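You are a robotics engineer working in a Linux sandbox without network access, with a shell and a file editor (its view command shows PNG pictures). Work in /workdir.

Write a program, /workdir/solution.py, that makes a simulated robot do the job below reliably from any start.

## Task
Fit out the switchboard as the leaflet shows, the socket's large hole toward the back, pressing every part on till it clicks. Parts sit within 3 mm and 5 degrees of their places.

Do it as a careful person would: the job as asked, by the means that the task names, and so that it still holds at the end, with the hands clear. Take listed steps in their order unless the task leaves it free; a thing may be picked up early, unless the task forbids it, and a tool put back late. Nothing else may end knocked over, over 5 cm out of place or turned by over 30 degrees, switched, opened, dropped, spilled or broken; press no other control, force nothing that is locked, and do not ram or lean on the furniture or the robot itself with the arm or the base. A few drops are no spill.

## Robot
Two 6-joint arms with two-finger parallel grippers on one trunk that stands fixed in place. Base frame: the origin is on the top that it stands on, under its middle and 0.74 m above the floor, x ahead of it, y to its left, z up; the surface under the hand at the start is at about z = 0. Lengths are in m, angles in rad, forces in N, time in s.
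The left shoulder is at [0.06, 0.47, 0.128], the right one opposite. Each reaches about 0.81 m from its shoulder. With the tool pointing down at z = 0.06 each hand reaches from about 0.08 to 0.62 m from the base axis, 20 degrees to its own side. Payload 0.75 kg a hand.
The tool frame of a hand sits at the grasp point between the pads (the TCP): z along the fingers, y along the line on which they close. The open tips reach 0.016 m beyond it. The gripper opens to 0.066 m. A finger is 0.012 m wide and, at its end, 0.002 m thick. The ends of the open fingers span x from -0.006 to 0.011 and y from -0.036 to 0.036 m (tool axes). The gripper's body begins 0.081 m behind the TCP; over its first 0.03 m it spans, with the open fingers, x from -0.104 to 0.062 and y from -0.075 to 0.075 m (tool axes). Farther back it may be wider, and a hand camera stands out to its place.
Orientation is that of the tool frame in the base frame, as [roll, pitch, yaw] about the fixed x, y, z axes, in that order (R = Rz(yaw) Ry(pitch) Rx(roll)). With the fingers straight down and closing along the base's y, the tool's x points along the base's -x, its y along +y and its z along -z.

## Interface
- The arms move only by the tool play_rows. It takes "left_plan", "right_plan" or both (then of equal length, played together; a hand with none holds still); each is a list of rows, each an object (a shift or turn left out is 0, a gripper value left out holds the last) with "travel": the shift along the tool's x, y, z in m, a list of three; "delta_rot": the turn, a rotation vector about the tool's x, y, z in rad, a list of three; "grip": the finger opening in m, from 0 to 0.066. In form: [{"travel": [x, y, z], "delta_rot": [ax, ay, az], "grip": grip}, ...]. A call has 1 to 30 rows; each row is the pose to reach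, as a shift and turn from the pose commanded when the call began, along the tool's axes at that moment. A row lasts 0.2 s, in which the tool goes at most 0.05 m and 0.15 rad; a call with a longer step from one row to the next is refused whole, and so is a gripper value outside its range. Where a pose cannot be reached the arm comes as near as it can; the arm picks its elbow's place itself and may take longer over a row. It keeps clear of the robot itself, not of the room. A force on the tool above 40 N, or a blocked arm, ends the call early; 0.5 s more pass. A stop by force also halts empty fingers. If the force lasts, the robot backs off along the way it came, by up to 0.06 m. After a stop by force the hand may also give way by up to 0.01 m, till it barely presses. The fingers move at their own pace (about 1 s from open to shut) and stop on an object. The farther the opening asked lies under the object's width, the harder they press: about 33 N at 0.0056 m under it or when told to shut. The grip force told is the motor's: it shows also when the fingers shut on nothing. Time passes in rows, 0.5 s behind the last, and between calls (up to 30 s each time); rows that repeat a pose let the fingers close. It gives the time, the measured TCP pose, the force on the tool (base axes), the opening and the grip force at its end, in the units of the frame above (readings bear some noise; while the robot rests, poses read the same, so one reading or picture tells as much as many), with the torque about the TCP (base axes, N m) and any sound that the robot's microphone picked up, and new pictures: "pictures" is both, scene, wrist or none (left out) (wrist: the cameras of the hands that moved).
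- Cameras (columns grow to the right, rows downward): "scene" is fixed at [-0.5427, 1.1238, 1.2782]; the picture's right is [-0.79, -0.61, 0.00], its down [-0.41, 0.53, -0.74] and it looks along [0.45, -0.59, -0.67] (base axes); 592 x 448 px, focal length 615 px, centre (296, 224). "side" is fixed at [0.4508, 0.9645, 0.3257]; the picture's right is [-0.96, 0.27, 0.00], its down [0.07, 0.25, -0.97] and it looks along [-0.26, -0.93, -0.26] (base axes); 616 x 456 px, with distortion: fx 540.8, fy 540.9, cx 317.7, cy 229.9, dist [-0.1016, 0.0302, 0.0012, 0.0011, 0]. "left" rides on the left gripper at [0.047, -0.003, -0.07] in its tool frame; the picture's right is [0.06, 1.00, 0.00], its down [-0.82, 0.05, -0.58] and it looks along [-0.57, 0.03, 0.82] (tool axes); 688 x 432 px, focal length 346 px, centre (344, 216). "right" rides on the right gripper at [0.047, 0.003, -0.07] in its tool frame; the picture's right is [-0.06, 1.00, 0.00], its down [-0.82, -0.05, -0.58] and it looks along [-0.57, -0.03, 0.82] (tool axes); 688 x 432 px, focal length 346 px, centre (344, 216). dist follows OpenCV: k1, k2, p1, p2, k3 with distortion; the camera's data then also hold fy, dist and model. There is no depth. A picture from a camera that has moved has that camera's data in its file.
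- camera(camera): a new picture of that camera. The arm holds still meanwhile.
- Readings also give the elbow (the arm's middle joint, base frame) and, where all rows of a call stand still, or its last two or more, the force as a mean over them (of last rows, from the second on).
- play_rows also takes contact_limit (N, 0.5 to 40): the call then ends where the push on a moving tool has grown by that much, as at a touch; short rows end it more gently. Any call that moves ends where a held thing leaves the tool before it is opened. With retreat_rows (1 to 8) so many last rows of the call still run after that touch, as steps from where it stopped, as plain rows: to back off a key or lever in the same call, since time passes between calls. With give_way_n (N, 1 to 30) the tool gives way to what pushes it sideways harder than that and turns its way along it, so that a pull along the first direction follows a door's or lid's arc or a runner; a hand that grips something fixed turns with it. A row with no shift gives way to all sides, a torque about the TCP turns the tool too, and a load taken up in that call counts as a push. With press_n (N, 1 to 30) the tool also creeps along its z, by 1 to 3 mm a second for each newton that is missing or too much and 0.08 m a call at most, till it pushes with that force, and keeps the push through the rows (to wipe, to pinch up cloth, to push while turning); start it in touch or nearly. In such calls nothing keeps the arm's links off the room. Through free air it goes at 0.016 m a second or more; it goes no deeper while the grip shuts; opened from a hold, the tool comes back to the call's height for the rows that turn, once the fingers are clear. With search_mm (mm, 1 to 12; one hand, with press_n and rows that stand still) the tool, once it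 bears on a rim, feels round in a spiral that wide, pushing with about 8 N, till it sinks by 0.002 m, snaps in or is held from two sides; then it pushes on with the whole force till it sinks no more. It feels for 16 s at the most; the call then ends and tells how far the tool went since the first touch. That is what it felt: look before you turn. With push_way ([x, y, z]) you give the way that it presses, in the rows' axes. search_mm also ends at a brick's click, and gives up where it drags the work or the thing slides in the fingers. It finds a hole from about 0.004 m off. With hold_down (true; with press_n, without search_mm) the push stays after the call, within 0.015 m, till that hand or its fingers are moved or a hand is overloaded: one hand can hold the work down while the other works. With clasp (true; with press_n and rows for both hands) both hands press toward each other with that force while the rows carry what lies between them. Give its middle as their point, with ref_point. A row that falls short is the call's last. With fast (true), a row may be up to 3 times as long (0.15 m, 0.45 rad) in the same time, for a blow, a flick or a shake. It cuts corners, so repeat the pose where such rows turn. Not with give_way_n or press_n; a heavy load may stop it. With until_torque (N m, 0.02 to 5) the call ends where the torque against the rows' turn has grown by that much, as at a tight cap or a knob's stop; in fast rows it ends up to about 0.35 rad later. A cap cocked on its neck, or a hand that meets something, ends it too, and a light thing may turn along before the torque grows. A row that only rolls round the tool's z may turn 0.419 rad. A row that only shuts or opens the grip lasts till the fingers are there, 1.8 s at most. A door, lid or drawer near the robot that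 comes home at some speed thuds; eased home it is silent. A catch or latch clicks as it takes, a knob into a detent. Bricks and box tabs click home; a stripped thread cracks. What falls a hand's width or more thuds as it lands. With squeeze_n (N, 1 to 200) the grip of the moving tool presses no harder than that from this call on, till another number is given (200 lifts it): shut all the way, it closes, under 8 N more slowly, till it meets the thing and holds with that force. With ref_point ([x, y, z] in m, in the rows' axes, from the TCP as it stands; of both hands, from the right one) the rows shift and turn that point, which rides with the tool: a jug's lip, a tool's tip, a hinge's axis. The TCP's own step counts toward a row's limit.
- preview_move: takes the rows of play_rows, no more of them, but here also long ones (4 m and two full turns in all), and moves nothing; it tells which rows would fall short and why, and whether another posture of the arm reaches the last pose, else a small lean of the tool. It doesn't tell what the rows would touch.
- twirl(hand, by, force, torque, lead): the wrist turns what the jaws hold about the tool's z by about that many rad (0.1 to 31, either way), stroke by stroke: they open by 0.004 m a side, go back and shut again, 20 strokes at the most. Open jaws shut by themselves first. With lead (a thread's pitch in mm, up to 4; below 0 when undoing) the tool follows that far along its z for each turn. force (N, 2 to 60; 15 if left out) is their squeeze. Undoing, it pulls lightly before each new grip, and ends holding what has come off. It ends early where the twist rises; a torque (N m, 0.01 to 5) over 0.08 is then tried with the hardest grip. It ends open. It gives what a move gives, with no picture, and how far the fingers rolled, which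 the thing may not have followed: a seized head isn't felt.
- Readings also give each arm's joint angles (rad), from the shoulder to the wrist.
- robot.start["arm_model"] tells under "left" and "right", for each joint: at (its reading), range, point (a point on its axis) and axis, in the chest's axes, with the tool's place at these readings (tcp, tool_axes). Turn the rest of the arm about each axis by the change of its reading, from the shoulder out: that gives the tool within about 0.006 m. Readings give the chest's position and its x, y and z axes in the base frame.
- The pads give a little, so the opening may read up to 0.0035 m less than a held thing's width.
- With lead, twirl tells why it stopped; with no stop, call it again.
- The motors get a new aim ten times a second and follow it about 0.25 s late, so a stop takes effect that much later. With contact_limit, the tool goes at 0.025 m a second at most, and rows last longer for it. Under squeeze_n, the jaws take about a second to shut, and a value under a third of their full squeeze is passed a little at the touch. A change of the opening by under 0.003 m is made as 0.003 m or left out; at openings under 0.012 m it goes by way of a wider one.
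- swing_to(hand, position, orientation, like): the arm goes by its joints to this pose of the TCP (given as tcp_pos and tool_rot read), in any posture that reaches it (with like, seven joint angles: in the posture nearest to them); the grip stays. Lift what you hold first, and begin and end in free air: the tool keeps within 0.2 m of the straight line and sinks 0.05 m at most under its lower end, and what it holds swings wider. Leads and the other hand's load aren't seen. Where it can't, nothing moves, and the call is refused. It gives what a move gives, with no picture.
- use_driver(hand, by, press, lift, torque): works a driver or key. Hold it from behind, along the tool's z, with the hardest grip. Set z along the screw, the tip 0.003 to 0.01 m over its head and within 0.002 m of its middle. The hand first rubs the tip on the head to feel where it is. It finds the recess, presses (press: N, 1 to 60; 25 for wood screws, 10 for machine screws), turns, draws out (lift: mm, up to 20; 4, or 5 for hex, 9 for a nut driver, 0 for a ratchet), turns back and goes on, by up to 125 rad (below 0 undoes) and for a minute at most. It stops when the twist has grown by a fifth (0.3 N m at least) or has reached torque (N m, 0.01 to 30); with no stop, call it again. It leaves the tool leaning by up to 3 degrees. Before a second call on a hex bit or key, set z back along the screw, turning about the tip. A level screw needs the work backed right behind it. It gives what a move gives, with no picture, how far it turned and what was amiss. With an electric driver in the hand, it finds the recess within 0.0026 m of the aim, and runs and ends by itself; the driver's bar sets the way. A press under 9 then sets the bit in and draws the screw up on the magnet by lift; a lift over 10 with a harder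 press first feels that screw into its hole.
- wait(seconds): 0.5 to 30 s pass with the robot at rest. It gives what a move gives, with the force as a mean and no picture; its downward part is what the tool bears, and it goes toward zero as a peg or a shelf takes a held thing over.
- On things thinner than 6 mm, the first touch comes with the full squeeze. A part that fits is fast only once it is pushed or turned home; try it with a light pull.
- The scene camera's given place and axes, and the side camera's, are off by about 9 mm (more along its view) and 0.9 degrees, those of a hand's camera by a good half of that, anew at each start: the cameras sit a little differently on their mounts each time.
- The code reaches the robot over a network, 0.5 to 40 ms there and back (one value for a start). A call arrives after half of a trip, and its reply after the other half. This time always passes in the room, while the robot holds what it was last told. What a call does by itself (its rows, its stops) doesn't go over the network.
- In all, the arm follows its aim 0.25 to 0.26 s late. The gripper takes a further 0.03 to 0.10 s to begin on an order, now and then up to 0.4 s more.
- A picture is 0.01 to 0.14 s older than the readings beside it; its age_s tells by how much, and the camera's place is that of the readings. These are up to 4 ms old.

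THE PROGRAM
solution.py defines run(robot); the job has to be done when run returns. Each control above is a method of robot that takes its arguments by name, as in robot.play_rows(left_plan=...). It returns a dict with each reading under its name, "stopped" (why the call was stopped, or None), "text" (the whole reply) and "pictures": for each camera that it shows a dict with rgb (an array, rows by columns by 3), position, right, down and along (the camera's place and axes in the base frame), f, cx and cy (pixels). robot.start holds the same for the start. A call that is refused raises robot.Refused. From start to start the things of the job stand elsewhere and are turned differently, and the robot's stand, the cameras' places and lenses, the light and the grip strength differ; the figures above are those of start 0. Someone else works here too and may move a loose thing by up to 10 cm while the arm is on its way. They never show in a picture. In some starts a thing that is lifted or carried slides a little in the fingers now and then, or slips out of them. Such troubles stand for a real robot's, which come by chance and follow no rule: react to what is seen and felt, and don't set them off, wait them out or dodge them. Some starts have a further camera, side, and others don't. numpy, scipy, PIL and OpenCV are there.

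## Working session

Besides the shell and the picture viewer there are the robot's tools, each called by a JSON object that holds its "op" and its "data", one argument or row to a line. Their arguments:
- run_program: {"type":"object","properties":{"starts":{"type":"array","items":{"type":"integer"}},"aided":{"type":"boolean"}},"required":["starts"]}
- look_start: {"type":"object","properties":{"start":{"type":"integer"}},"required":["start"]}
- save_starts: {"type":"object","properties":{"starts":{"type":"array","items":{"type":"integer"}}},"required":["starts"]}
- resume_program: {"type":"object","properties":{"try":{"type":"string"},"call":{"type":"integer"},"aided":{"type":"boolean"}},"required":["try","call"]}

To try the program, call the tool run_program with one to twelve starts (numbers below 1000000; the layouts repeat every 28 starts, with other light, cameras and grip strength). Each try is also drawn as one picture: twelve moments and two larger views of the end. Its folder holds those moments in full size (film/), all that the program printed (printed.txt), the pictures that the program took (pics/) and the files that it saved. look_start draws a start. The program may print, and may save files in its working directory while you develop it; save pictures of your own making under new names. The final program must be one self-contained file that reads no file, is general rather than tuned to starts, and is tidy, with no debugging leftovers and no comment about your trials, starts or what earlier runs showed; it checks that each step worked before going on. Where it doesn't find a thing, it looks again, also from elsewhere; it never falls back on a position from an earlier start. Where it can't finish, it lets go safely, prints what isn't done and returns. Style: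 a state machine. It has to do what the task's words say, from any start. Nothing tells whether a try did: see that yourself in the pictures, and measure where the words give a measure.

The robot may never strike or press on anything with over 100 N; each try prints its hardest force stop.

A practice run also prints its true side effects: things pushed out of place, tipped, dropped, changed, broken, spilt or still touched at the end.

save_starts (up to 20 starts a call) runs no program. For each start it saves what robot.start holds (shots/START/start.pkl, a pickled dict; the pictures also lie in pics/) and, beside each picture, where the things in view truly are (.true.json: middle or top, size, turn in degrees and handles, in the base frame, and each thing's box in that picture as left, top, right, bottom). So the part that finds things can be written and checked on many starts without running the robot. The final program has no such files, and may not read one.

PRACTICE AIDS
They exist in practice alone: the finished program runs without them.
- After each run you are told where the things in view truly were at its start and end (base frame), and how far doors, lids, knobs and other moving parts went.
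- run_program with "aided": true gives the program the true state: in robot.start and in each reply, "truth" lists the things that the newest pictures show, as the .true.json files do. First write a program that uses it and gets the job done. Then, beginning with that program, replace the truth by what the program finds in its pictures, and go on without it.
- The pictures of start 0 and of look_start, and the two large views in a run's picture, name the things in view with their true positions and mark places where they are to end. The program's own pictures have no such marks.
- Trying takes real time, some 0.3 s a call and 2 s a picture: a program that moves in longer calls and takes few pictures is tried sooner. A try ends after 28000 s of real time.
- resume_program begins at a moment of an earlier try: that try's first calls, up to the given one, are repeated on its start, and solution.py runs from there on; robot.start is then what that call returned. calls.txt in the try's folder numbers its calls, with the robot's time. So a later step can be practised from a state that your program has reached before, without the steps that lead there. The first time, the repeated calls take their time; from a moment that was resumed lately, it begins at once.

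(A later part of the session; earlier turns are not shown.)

View /tmp/a.png

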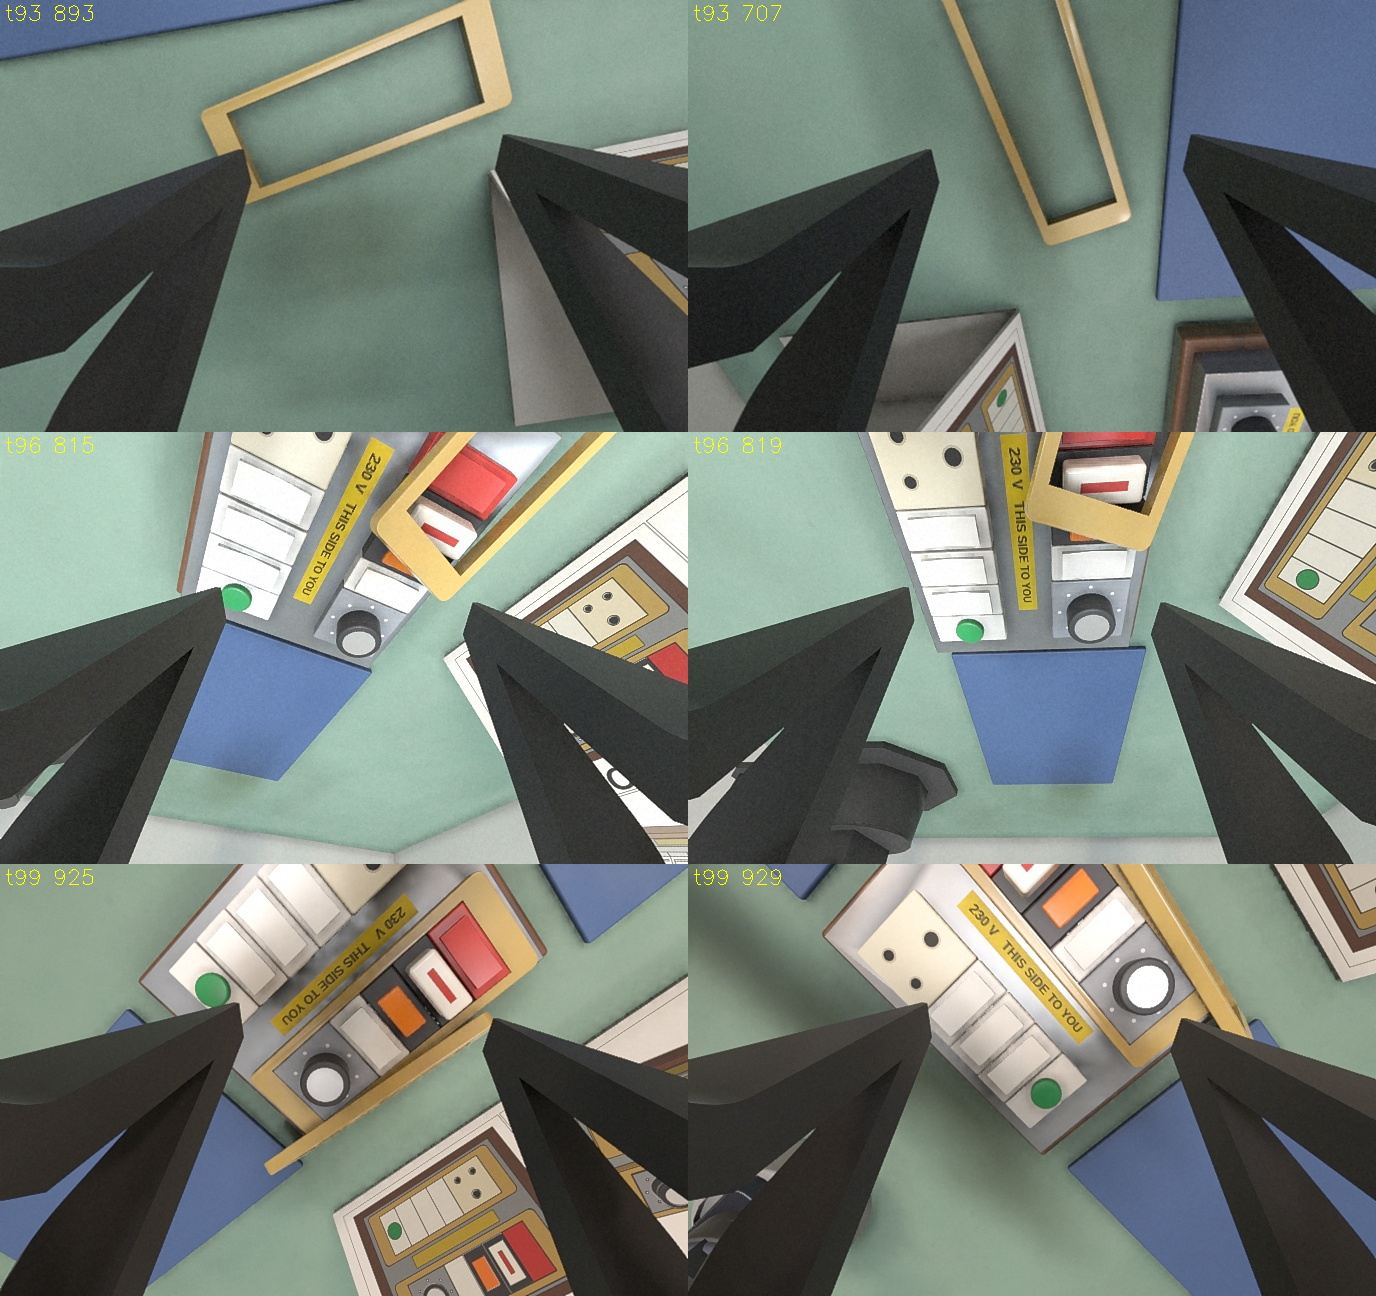

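```bash
cd /workdir/dev; wc -l src/*; cat ed.py
```

```text
   101 src/10_geom.py
   100 src/20_shape.py
    62 src/25_parts.py
   280 src/30_view.py
   220 src/35_search.py
   120 src/40_model.py
   209 src/50_arm.py
   164 src/60_bench.py
   164 src/70_plan.py
   637 src/80_job.py
  2057 total
def sub(f,a,b):
    f='/workdir/dev/src/'+f;s=open(f).read();assert s.count(a)==1,(f,a,s.count(a));open(f,'w').write(s.replace(a,b,1))
def between(f,a,b,new):
    f='/workdir/dev/src/'+f;s=open(f).read();i=s.index(a);j=s.index(b,i) if b else len(s);open(f,'w').write(s[:i]+new+s[j:])
J='80_job.py'
```

```bash
cd /workdir/dev; cat src/80_job.py
```

```text
# ---------------------------------------------------------------- the job

class State(Enum):
    CALIBRATE = auto()   # learn the hand cameras' mounts and the joints' errors; find the box
    SURVEY = auto()      # find the leaflet and the loose parts
    SEARCH = auto()      # look for one that has been moved or has fallen
    SEARCH_BOX = auto()  # and on the box, if it may have fallen there
    CHOOSE = auto()      # take up the leaflet's next step, with a part for it
    INSPECT = auto()     # look at that part from near by
    PLAN = auto()        # choose the hand and the grip
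    SHOVE = auto()       # if it can't be gripped where it lies: push it to freer ground
    PICK = auto()        # grip it and lift it
    CARRY = auto()       # see how it sits in the fingers and decide where it goes
    SET_DOWN = auto()    # put it on the table for a better grip
    ALIGN = auto()       # hold it over its seat and see where the box is
    INSERT = auto()      # lower it till it has entered
    PRESS = auto()       # push till it clicks, and let go
    TAMP = auto()        # if it is in but hasn't clicked: push on it with the fingertips
    VERIFY = auto()      # see that it sits
    RECOVER = auto()     # after trouble: put down what is held and get clear
    FINISH = auto()      # take the hands away and report


# Each hand's views of the box (distance, and yaw and pitch in degrees), and the points of its half of the table.
BOX_VIEWS = ((280, 0, 10), (260, 60, 20), (220, 30, 35), (200, 0, 0), (180, -90, 0), (200, -150, 10))
SURVEY_POINTS = ((110, 40), (170, 180), (260, 190), (390, 130), (390, 390), (270, 410), (170, 330), (80, 270),
                 (10, 150))
SIDES = (0, 70, -70)   # the yaws in degrees from which a part is looked at, one after the other
# Heights of a part over its seat: where it meets what takes it, where it seems to have entered, where it surely has.
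ENTRY = {'knob': (8.4, 5.5, 3), 'carrier': (8, 7.2, 6.5), 'frame': (10, 6.8, 3)}
MODULE_ENTRY = (15, 12, 6.5)
BESIDE_ANOTHER = (1, 2, 3, 4, 6, 7, 8, 9)   # the steps whose module has a neighbour on its left
LOOK_ALIKES = ({'switch', 'bell'}, {'base', 'neon'})   # when they lie with the face turned away
MAX_PUSH = 31         # N
MAX_SETBACKS = 36     # for one step


class Fitter:
    """The state machine: each state is a method that gives the next state, or raises Trouble."""

    def __init__(self, robot):
        self.robot = robot
        self.arms = [Arm(robot, name) for name in ('left', 'right')]
        self.bench = Bench([arm.shoulder for arm in self.arms])
        self.random = np.random.default_rng(0)
        self.arm = self.arms[0]     # the one at work
        self.calibrated = False
        self.step = 0
        self.setbacks = self.surveys = self.side = self.pecks = self.tamps = 0
        self.shunned = []           # grips that have failed
        self.part = self.planner = self.grasp = self.goal = None
        self.trail = None           # where a part was last before it went missing
        self.hold = None            # the held part's pose in the tool frame
        self.width = 0.0            # the opening at which the fingers stopped on it
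        self.picked_at = None       # and where the tool was then
        self.may_seat = True        # out of the present grip
        self.aside = None           # how far the next try at the seat aims off its middle
        self.tamping = None         # the tool's pose with the fingertips on the seated part

    def run(self, state=State.CALIBRATE):
        while state:
            checkpoint(self, state)  # dev
            try:
                state = getattr(self, state.name.lower())()
            except (Trouble, self.robot.Refused) as trouble:
                print(f'step {self.step + 1}: {trouble}')
                log('TROUBLE', trouble)  # dev
                self.setbacks += 1
                if self.part and state in (State.INSPECT, State.PLAN, State.SHOVE, State.PICK):
                    self.part.failures += 1
                    self.side = (self.side + 1) % len(SIDES)
                state = State.RECOVER
            if state and self.setbacks > MAX_SETBACKS:
                state = State.FINISH

    # ------------------------------------------------------------ moving about

    def body(self):
        """The points of the hand at work and of what it holds."""
        points = hand_points(round(self.arm.opening))
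        if self.hold is None:
            return points
        corners = SHAPES[self.part.kind].corners
        load = carry(self.hold, lattice(corners.min(0), corners.max(0), 20))
        return np.vstack([points, np.c_[load, np.full(len(load), 4)]])

    def travel(self, goal, grip=None):
        """Takes the hand to a pose, drawing it in and up on the way as far as needed to keep clear."""
        arm, obstacles, points = self.arm, self.bench.obstacles(), self.body()
        start, end = arm.q, arm.joints(goal)
        wanted = min(20, *(obstacles.clearance(arm.tool_at(q), points) - 2 for q in (start, end)))
        best, least = None, min(0, wanted) - 1e-3
        outward, inward = arm.detours(start), arm.detours(end)
        for first, second in sorted(np.ndindex(len(outward), len(inward)), key=lambda pair: np.hypot(*pair)):
            stops = [start, outward[first], inward[second], end]
            path = [q for a, b in zip(stops, stops[1:]) if (a != b).any() for q in arm.route(a, b)] or [end]
            if min(map(arm.room, path)) > min(0, arm.room(start), arm.room(end)) - 0.03:
                clear = min(obstacles.clearance(arm.tool_at(q), points) for q in path)
                if clear > least:
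                    best, least = path, clear
                if clear >= wanted:
                    break
        if best is None:
            raise Trouble(f'the {arm.name} hand finds no clear way')
        arm.follow(best, grip)

    def park(self):
        arm = self.arm
        self.travel(pose(arm.shoulder + (280, -40 * arm.side, 110), down(0)), None if self.hold is not None else WIDE)

    def use(self, arm):
        if arm is not self.arm:
            self.park()
            self.arm = arm
        arm.reset_aim()

    def look_at(self, point, distance, yaw, pitch=10 * DEG):
        """A view of a point; after setbacks, from a little elsewhere each time."""
        arm, obstacles, points = self.arm, self.bench.obstacles(), self.body()
        change = self.random.normal(size=2) * np.clip(self.setbacks - 2, 0, 3) * (8 * DEG, 3 * DEG)
        for T in arm.viewpoints(point, distance, yaw + change[0], pitch + change[1]):
            if obstacles.clearance(T, points) > 12:
                self.travel(T, None if self.hold is not None else WIDE)
                return self.view()
        raise Trouble(f'the {arm.name} camera cannot be brought there')

    def view(self):
        view = self.arm.view()
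        if self.hold is None and self.calibrated:
            self.bench.map_ground(view)
        return view

    def nearest_arm(self, point):
        return min(self.arms, key=lambda arm: apart(arm.shoulder, point))

    # ------------------------------------------------------------ getting to know the scene

    def calibrate(self):
        bench, sightings = self.bench, []
        for arm in self.arms:
            self.arm = arm
            arm.reset_aim()
            self.park()
            pictures = [arm.picture()]
            self.travel(pose((260, 250 * arm.side, 240), down(-20 * DEG * arm.side, 15 * DEG)))
            pictures.append(arm.picture())
            arm.cast = colour_cast(pictures)
            arm.mount, met = find_mount(pictures, [arm.opening], arm.mount, arm.cast)
            log('   mount', arm.mount[:3, 3], met)  # dev
            if met < 0.6 - 0.03 * self.setbacks:
                raise Trouble(f'the {arm.name} camera does not see the fingers')
            self.park()
        for number, arm in enumerate(self.arms):
            self.use(arm)
            for distance, yaw, pitch in BOX_VIEWS:
                box = find_box(self.look_at(bench.box[:3, 3], distance, yaw * DEG * arm.side, pitch * DEG),
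                               bench.level_box, bench.board)
                if box is not None:
                    bench.box = box
                    sightings.append((number, arm.q, inv(arm.tool) @ box))
                log('   box', None if box is None else box[:3, 3])  # dev
            if sum(k == number for k, _, _ in sightings) < 4:
                raise Trouble(f'the {arm.name} camera does not find the box')
        errors, worst = find_joint_errors([arm.shoulder for arm in self.arms], sightings)
        log('   errors', errors * 1e3, worst)  # dev
        if worst > 3 + self.setbacks:
            raise Trouble('the views of the box do not agree')
        for arm, found in zip(self.arms, errors):
            arm.errors = found
        bench.box = self.arm.tool_at(sightings[-1][1]) @ sightings[-1][2]
        self.calibrated = True
        return State.SURVEY

    def survey(self):
        """Each further survey starts afresh and looks from other places."""
        bench, views = self.bench, []
        for arm in sorted(self.arms, key=lambda arm: arm is not self.arm):
            self.use(arm)
            for x, y in SURVEY_POINTS:
                shift = self.random.uniform(-1, 1, 3) * (self.surveys > 0)
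                point = np.array([x, y * arm.side, 0]) + shift * (35, 35, 0)
                views.append(self.look_at(point, 260, arm.bearing(point) * 0.5 + shift[2] * 50 * DEG, 18 * DEG))
        bench.find_sheet()
        bench.loose = []
        bench.take_stock([bench.masked(view) for view in views])
        log('   loose', *['%s(%d,%d t%d %.2f)' % (p.kind, *p.middle[:2], tilt(p.T) / DEG, p.share) for p in bench.loose])  # dev
        self.surveys += 1
        return State.SEARCH_BOX if bench.lacks(LEAFLET[self.step][0]) else State.CHOOSE

    def search(self):
        """Looks from three sides round the place where a part was last."""
        bench, point = self.bench, self.trail * (1, 1, 0)
        self.trail = None
        self.use(self.nearest_arm(point))
        views = [self.look_at(point, 240, self.arm.bearing(point) + yaw * DEG, 15 * DEG) for yaw in (0, 100, -100)]
        known, kind = bench.loose, LEAFLET[self.step][0]
        bench.take_stock([bench.masked(view) for view in views], point, 170)
        log('   loose', *['%s(%d,%d t%d %.2f)' % (p.kind, *p.middle[:2], tilt(p.T) / DEG, p.share) for p in bench.loose])  # dev
        found = any(part.kind == kind and not any(same_thing(part, other) for other in known) for part in bench.loose)
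        return State.SEARCH_BOX if kind in bench.fallen and not found else State.CHOOSE

    def search_box(self):
        bench, kind, fits = self.bench, LEAFLET[self.step][0], []
        for yaw in (0, 60, -60):
            middle = bench.level_box[:3, 3]
            view = self.look_at(middle, 200, self.arm.bearing(middle) + yaw * DEG)
            if not self.check_box(view):
                view = self.refind_box()
            points = carry(bench.level_box, lattice((-70, -45, 0), (70, 45, 0), 50))
            fits += [(merit, part) for merit, part in find_strays(bench.box_as_ground(view), kind, points)
                     if part.met + part.share > 1.15 and bench.on_box(part.middle) and bench.is_possible(part)]
            log('   strays', *['(%d,%d,%d t%d %.2f %.2f %d)' % (*p.middle, tilt(p.T) / DEG, p.share, p.met, m) for m, p in sorted(fits, key=lambda f: -f[0])[:4]], fits and truth(max(fits, key=lambda f: f[0])[1]))  # dev
        if fits:
            bench.loose.append(max(fits, key=lambda fit: fit[0])[1])
        return State.CHOOSE

    def may_be_next(self, part):
        kinds = {part.kind, LEAFLET[self.step][0]}
        return len(kinds) == 1 or kinds in LOOK_ALIKES and tilt(part.T) > 45 * DEG

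    def choose(self):
        """Of like parts the left one goes to the left seat, so that each hand works on its own side."""
        bench = self.bench
        if not bench.missing:
            return State.FINISH
        self.step = len(bench.done)
        kind = LEAFLET[self.step][0]
        seats = sorted((step for step in range(self.step, len(LEAFLET)) if LEAFLET[step][0] == kind),
                       key=lambda step: tuple(LEAFLET[step][1][:2, 3]))
        parts = [part for part in bench.loose if part.kind == kind and part.failures < 4]
        if parts:
            best = sorted(parts, key=lambda part: -part.share - part.met)[:len(seats)]
            own = sorted(best, key=lambda part: -part.middle[1])[min(seats.index(self.step), len(best) - 1)]
            self.part = min(parts, key=lambda one: (one.failures // 2, not bench.on_box(one.middle), one is not own))
            return State.INSPECT
        surplus = [part for part in bench.loose if part.failures < 4
                   and sum(other.kind == part.kind for other in bench.loose) > bench.missing.count(part.kind)]
        for part in sorted(surplus, key=lambda part: (not self.may_be_next(part), part.share)):
            if self.may_be_next(part) or not part.met:
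                self.part = part
                return State.INSPECT
        print(f'step {self.step + 1}: no {kind} is in sight')
        if self.setbacks >= 4:
            bench.fallen.add(kind)
        self.setbacks += 4
        return State.SURVEY

    def look_closely(self, seen):
        """Gives what a near view shows where this part was seen; None if there is nothing.
        After a failure, the view is from another side."""
        bench, point, yaw = self.bench, seen.middle, SIDES[self.side] * DEG
        self.use(self.nearest_arm(point))
        view = self.look_at(point, 200 if seen.kind == 'frame' else 160, self.arm.bearing(point) + yaw)
        bench.loose.remove(seen)
        if bench.on_box(point):
            view, floor, ways = bench.box_as_ground(view), BOX_HEIGHT, ways_to_lie([seen.kind], [seen.kind])
        else:
            view, floor = bench.masked(view), 3
            ways = [way for way in bench.ways if (way[0] == 'frame') == (seen.kind == 'frame')]
        part = examine(view, np.r_[point[:2], floor], ways, seen, bench.is_possible)
        if part is None or part.met < 0.65 - 0.01 * self.setbacks:
            log('   nothing', part and (part.kind, part.met))  # dev
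            return None
        part.failures = seen.failures
        log('   close', part.kind, part.middle, 'tilt %.0f share %.2f met %.2f' % (tilt(part.T) / DEG, part.share, part.met), truth(part))  # dev
        view.cover_shape(SHAPES[part.kind], part.T)
        bench.take_stock([bench.masked(view)], part.middle, 100)
        bench.loose = [other for other in bench.loose if not same_thing(part, other)] + [part]
        return part

    def square_up(self, part):
        """The regulator's face is nearly square: which way its body lies shows only from the side."""
        poses, votes = (part.T, spun(part.T, np.pi / 2)), 0
        for yaw in (-45, 45, 0):
            side = np.round((self.arm.bearing(part.middle) + yaw * DEG - heading(part.T)) / (np.pi / 2)) * np.pi / 2
< truncated lines 276-320 >
... gap(sweep[0], sweep[-1])[:3], 'lean %.0f' % (np.arccos(-sweep[0][2, 2]) / DEG))  # dev
        for tool in sweep:
            arm.go(tool, pace=6)
            log('      ', gap(tool, arm.tool)[:3], arm.force)  # dev
        arm.rise(60, pace=8)
        return State.SEARCH

    def opening_at(self, tool, width):
        """The opening that leaves the fingers the most room between the part and its neighbours."""
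        obstacles = self.bench.obstacles(but=self.part)
        return max((min(width + spare, WIDE) for spare in (14, 11, 8, 6)), key=lambda opening: min(
            obstacles.clearance(moved(tool, Z * 3), hand_points(opening)), (opening - width) / 2, 5,
            *(60 * self.arm.room_at(self.arm.above(tool, height), opening) for height in (0, 25))))

    def pick(self):
        arm, part, grasp, shape = self.arm, self.part, self.grasp, SHAPES[self.part.kind]
        self.shunned.append((arm.name, part.T @ grasp.T))
        tool = part.T @ grasp.T
        cramped = min(arm.room_at(arm.above(tool, height), WIDE) for height in (25, 45)) < 0.08
        if cramped:
            arm.grip(grasp.width + 6)
        self.travel(arm.above(tool, 45), None if cramped else WIDE)
        tip, spin = 0.5 if tilt(part.T) < 1.5 * DEG else 3, 0.1 if part.kind == 'knob' else 3
        T, met = fit_edges(shape, part.T, [self.view()], (3, 3, 2, tip, tip, spin))
        log('   second look', gap(part.T, T) * UNITS, '%.2f' % met)  # dev
        if met < max(0.6 - 0.02 * self.setbacks, 0.4) or not self.bench.is_possible(Sighting(part.kind, T, 0, 0)):
            raise Trouble(f'the {part.kind} does not lie as it seemed to')
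        turned, part.T, tool = np.linalg.norm(gap(part.T, T)[3:]), T, T @ grasp.T
        if turned > 9 * DEG and self.setbacks < 8:
            self.setbacks += 1
            self.shunned.pop()
            return State.PLAN
        opening = self.opening_at(tool, grasp.width)
        arm.go(arm.above(tool, 25), grip=opening)
        arm.go(arm.above(tool, 16), within=2.5, pace=6)
        arm.go(tool, within=1.8, pace=6)
        log('   at grasp', gap(tool, arm.tool) * UNITS, opening)  # dev
        if abs(gap(tool, arm.tool)[2]) > 4:
            raise Trouble(f'the fingers do not get down beside the {part.kind}')
        self.hold = clamped(inv(arm.tool) @ T, grasp)
        arm.grip(0)
        self.width, self.picked_at = arm.opening, arm.tool
        log('   width', self.width, grasp.width)  # dev
        if not -5 < arm.opening - grasp.width < 2:
            self.hold = None
            arm.grip(opening)
            raise Trouble(f'the fingers did not close on the {part.kind} as they should')
        self.bench.loose.remove(part)
        arm.rise(50, pace=10)
        self.shunned.pop()
        self.may_seat = True
        return State.CARRY

    def check_grip(self):
        if self.arm.opening < self.width - 5:
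            raise Trouble(f'the {self.part.kind} has left the fingers')

    def check_hold(self, doubt=1.5):
        """Sees again how the part sits in the fingers. Gives the view."""
        self.check_grip()
        view, tool = self.view(), self.arm.tool
        view.screens = [(self.bench.board, self.bench.box)]
        T, met = find_held(view, SHAPES[self.part.kind], tool @ self.hold, tool[:3, :3], doubt)
        view.screens = []
        log('   hold', gap(self.hold, inv(tool) @ T) * UNITS, '%.2f' % met, truth(Sighting(self.part.kind, T, 0, 0)))  # dev
        if met < 0.5 or askew(gap(tool @ self.hold, T), tool[:3, :3]):
            self.may_seat = False
        self.hold = clamped(inv(tool) @ T, self.grasp) if self.may_seat else inv(tool) @ T
        return view

    def carry(self):
        part, view = self.part, self.check_hold(4)
        if self.may_seat and self.hold[2, 2] < -0.8:
            part.kind, turned = recognise(view, part.kind, self.arm.tool @ self.hold)
            self.may_seat = part.kind == LEAFLET[self.step][0] and not turned
            if not self.may_seat: log('   RECOGNISED', part.kind, turned)  # dev
        T = inv(self.hold)
        grasp = Grasp(T, self.grasp.width, 0, seating_cost(part.kind, T))
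        self.goal, is_seat = self.planner.destination(self.arm, grasp, self.may_seat)
        if self.goal is None:
            self.goal, part.failures = self.picked_at @ self.hold, part.failures + 1
        else:
            part.failures = 0
        return State.ALIGN if is_seat else State.SET_DOWN

    def set_down(self):
        arm = self.arm
        self.setbacks += 1
        self.shunned.append((arm.name, self.goal @ inv(self.hold)))
        self.travel(arm.above(self.goal @ inv(self.hold), 45))
        self.check_hold()
        tool = self.goal @ inv(self.hold)
        arm.go(arm.above(tool, 8))
        arm.go(moved(tool, -Z * 2), pace=3)
        self.shunned.pop()
        self.check_grip()
        self.part.T, self.part.met = arm.tool @ self.hold, 0.0
        log('   put down', gap(self.goal, self.part.T) * UNITS, arm.force)  # dev
        self.bench.loose.append(self.part)
        arm.relax()
        self.let_go()
        return State.INSPECT

    def let_go(self):
        arm = self.arm
        self.hold = None
        arm.grip(self.width + 11)
        arm.go(arm.above(arm.tool, 20), pace=7)
        arm.rise(30)

    # ------------------------------------------------------------ seating it

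    @property
    def entry(self):
        return ENTRY.get(self.part.kind, MODULE_ENTRY)

    @property
    def seat(self):
        """The part's seat, turned the way that was chosen."""
        seat = pose(carry(self.bench.box, LEAFLET[self.step][1][:3, 3]), self.bench.level_box[:3, :3])
        return min((spun(seat, angle) for angle in turns_alike(self.part.kind)),
                   key=lambda T: np.linalg.norm(gap(T, self.goal)[3:]))

    def over_seat(self, height, aside=(0, 0), lean=0.0):
        """The tool's pose with the part that high over its seat; a lean tips it to the right about its foot."""
        axes = self.bench.level_box[:3, :3]
        shift = axes @ (aside[0] + self.entry[0] * lean, aside[1], height)
        return moved(self.seat, shift, axes[:, 1] * lean) @ inv(self.hold)

    @property
    def offset(self):
        """The held part's place, counted from its seat in the box's axes."""
        return gap(self.seat, self.arm.tool @ self.hold)[:3] @ self.bench.level_box[:3, :3]

    def check_box(self, view):
        """Refines the box's pose; tells whether the view shows it about where it was."""
        bench = self.bench
        if self.hold is not None:
            view.cover_shape(SHAPES[self.part.kind], self.arm.tool @ self.hold)
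        box, met = fit_edges(bench.board, bench.level_box, [view], (3, 3, 1, 0.4, 0.4, 1.5))
        log('   box', gap(bench.level_box, box) * UNITS, '%.2f' % met)  # dev
        if met > 0.6:
            bench.box = box
        return met > 0.6

    def refind_box(self):
        """Looks for the box from higher up; gives the view that shows it."""
        bench = self.bench
        self.setbacks += 1
        self.arm.rise(50)
        for distance, yaw in ((260, 0), (300, 60), (300, -60)):
            point = bench.level_box[:3, 3]
            view = self.look_at(point, distance, self.arm.bearing(point) + yaw * DEG)
            if self.hold is not None:
                view.cover_shape(SHAPES[self.part.kind], self.arm.tool @ self.hold)
            box = find_box(view, bench.level_box, bench.board)
            if box is not None:
                bench.box = box
                if self.hold is not None:
                    self.planner = Planner(bench, self.arms, self.part, self.step, self.shunned)
                return view
        raise Trouble('the box is not in sight')

    def sight_seat(self):
        """Looks at the held part and the box; tells whether the seating can go on."""
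        if not self.check_box(self.check_hold()):
            self.refind_box()
            return False
        return self.may_seat and np.isfinite(seating_cost(self.part.kind, inv(self.hold), 6 * DEG))

    def align(self):
        arm = self.arm
        self.travel(self.over_seat(self.entry[0] + 35))
        arm.reset_aim()
        self.pecks = self.tamps = 0
        self.aside = 0.6 * unit((arm.shoulder - self.seat[:3, 3]) @ self.bench.level_box[:3, :2])   # it drifts outward
        arm.clicked = False
        return State.INSERT if self.sight_seat() else State.CARRY

    def insert(self):
        """One try. The joints stick, so that no two end alike; each aims away from where the last one missed."""
        arm, (meets, entered, _) = self.arm, self.entry
        lean = 1.5 * DEG * (self.step in BESIDE_ANOTHER)
        self.pecks += 1
        if self.pecks > 9:
            raise Trouble(f'the {self.part.kind} does not enter')
        for approach in range(3):
            arm.go(self.over_seat(meets + 14, self.aside, lean), pace=8)
            if not approach and not self.sight_seat():
                arm.rise(20)
                return State.CARRY
            arm.go(self.over_seat(meets + 9, self.aside, lean), pace=3)
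            arm.go(self.over_seat(meets + 4, self.aside, lean), pace=3)
            log('   near', self.offset[:2] - self.aside - (meets * lean, 0))  # dev
            if self.offset[2] > meets + 15:
                self.setbacks += 5
                raise Trouble(f'something is in the way of the {self.part.kind}')
            if apart(self.offset - X * meets * lean, self.aside) < 1.1:
                break
        before = gap(self.seat, arm.tool @ self.hold) * UNITS  # dev
        arm.go(self.over_seat(meets - 5, self.aside, lean), pace=2)
        log('   peck', self.aside, self.offset, 'from', before, arm.force)  # dev
        if arm.clicked or self.offset[2] < entered and (not lean or self.edge_past()):
            return State.PRESS
        away = np.clip(-0.35 * (self.offset - X * meets * lean)[:2], -0.5, 0.5)
        self.aside = np.clip(self.aside + away + self.random.normal(size=2) * 0.15, -2, 2)
        arm.go(moved(arm.tool, Z * 8), pace=4)
        return State.INSERT

    def edge_past(self):
        """The faceplates lie so close that one has to lean away from its neighbour to get down beside it;
        but leaning too far, it jams in its pocket."""
        arm = self.arm
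        for again, (aside, lean) in enumerate(((0.3, 1.5), (0.9, 3), (-0.4, 0), (1.5, 4.5), (0, -1))):
            if again:
                arm.go(self.over_seat(12, (aside, 0), lean * DEG), pace=3)
            arm.go(self.over_seat(3.5, (aside, 0), lean * DEG), pace=2)
            log('   edge', again, self.offset, arm.force)  # dev
            if self.offset[2] < 7:
                arm.go(self.over_seat(3), pace=2)
                return True
        return False

    def push_home(self, home):
        """Pushes the tool down toward a pose, harder whenever it doesn't get on, till the part clicks.
        A part that stays high is not forced."""
        arm, force = self.arm, 0
        while not arm.clicked and force < MAX_PUSH and arm.force[2] < MAX_PUSH:
            height = arm.tool[2, 3] - home[2, 3]
            if force > 8 and height > self.entry[2]:
                break
            arm.bear_down(pose((*arm.tool[:2, 3], home[2, 3] + max(height - 4, 0)), home[:3, :3]), force)
            log('   push', force, gap(home, arm.tool) * UNITS, arm.force)  # dev
            if arm.tool[2, 3] - home[2, 3] > height - 1.5:
                force += 4
        arm.relax()

    def press(self):
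        arm = self.arm
        with suppress(Trouble):   # a stop by force: the look that follows tells what to do
            self.push_home(self.over_seat(0))
        if not arm.clicked:
            self.check_box(self.check_hold())
            log('   unclicked', gap(self.seat, arm.tool @ self.hold) * UNITS)  # dev
            if self.offset[2] > self.entry[2] or tilt(arm.tool @ self.hold) > 8 * DEG:
                arm.go(moved(arm.tool, Z * 12), pace=3)
                return State.INSERT
        tips = carry(inv(self.hold), hand_points(round(self.width))[:, :3])[:, 2].min()
        self.tamping = moved(self.over_seat(0), Z * (face_piece(self.part.kind)[1][2] - tips))
        self.let_go()
        return State.VERIFY if arm.clicked else State.TAMP

    def tamp(self):
        arm = self.arm
        self.tamps += 1
        arm.go(moved(self.tamping, Z * 18), grip=self.width - 5)
        arm.go(moved(self.tamping, Z * 10), within=1.5, pace=3)
        arm.go(moved(self.tamping, Z * 2), pace=2)
        self.push_home(self.tamping)
        arm.rise(50)
        return State.VERIFY

    def verify(self):
        bench, kind = self.bench, self.part.kind
        self.arm.grip(WIDE)
        view, others = self.view(), bench.board
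        bench.done.append(self.step)
        if not self.check_box(view):
            view = self.refind_box()
        view.screens = [(others, bench.box)]
        T, met = fit_edges(SHAPES[kind], self.seat, [view], (1, 1, 3, 1, 1, 1))
        log('   seated', gap(self.seat, T) * UNITS, '%.2f' % met, truth(Sighting(kind, self.seat, 0, 0)))  # dev
        if met < 0.4 or not self.arm.clicked and self.tamps < 3:
            bench.done.pop()
            if met < 0.4:
                self.trail = self.seat[:3, 3]
                bench.fallen.add(kind)
                raise Trouble(f'the {kind} is not in its seat')
            return State.TAMP
        if not self.arm.clicked:
            print(f'step {self.step + 1}: the {kind} is in its seat, but was not heard to click')
        self.part, self.setbacks, self.side, self.shunned = None, 0, 0, []
        return State.CHOOSE

    # ------------------------------------------------------------ trouble, and the end

    def recover(self):
        arm, place = self.arm, self.arm.tool[:3, 3]
        arm.rise(50, pace=8)
        arm.reset_aim()
        if not self.calibrated:
            return State.CALIBRATE
        if self.hold is not None:
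            if arm.opening > self.width - 5:
                self.may_seat = False
                return State.CARRY
            self.hold, self.trail = None, place
            self.bench.fallen.add(self.part.kind)
            log('   LOST at', place)  # dev
        return State.CHOOSE if self.trail is None else State.SEARCH

    def put_back(self):
        if self.hold is not None and self.arm.opening > self.width - 5:
            self.goal = self.picked_at @ self.hold
            self.set_down()

    def finish(self):
        for action in (lambda: self.arm.rise(50), self.arm.reset_aim, self.put_back, self.park):
            try:
                action()
            except (Trouble, self.robot.Refused) as trouble:
                print(f'at the end: {trouble}')
        missing = self.bench.missing
        print('not done: ' + ', '.join(missing) if missing else 'the switchboard is fitted out')


def run(robot):
    Fitter(robot).run()
```

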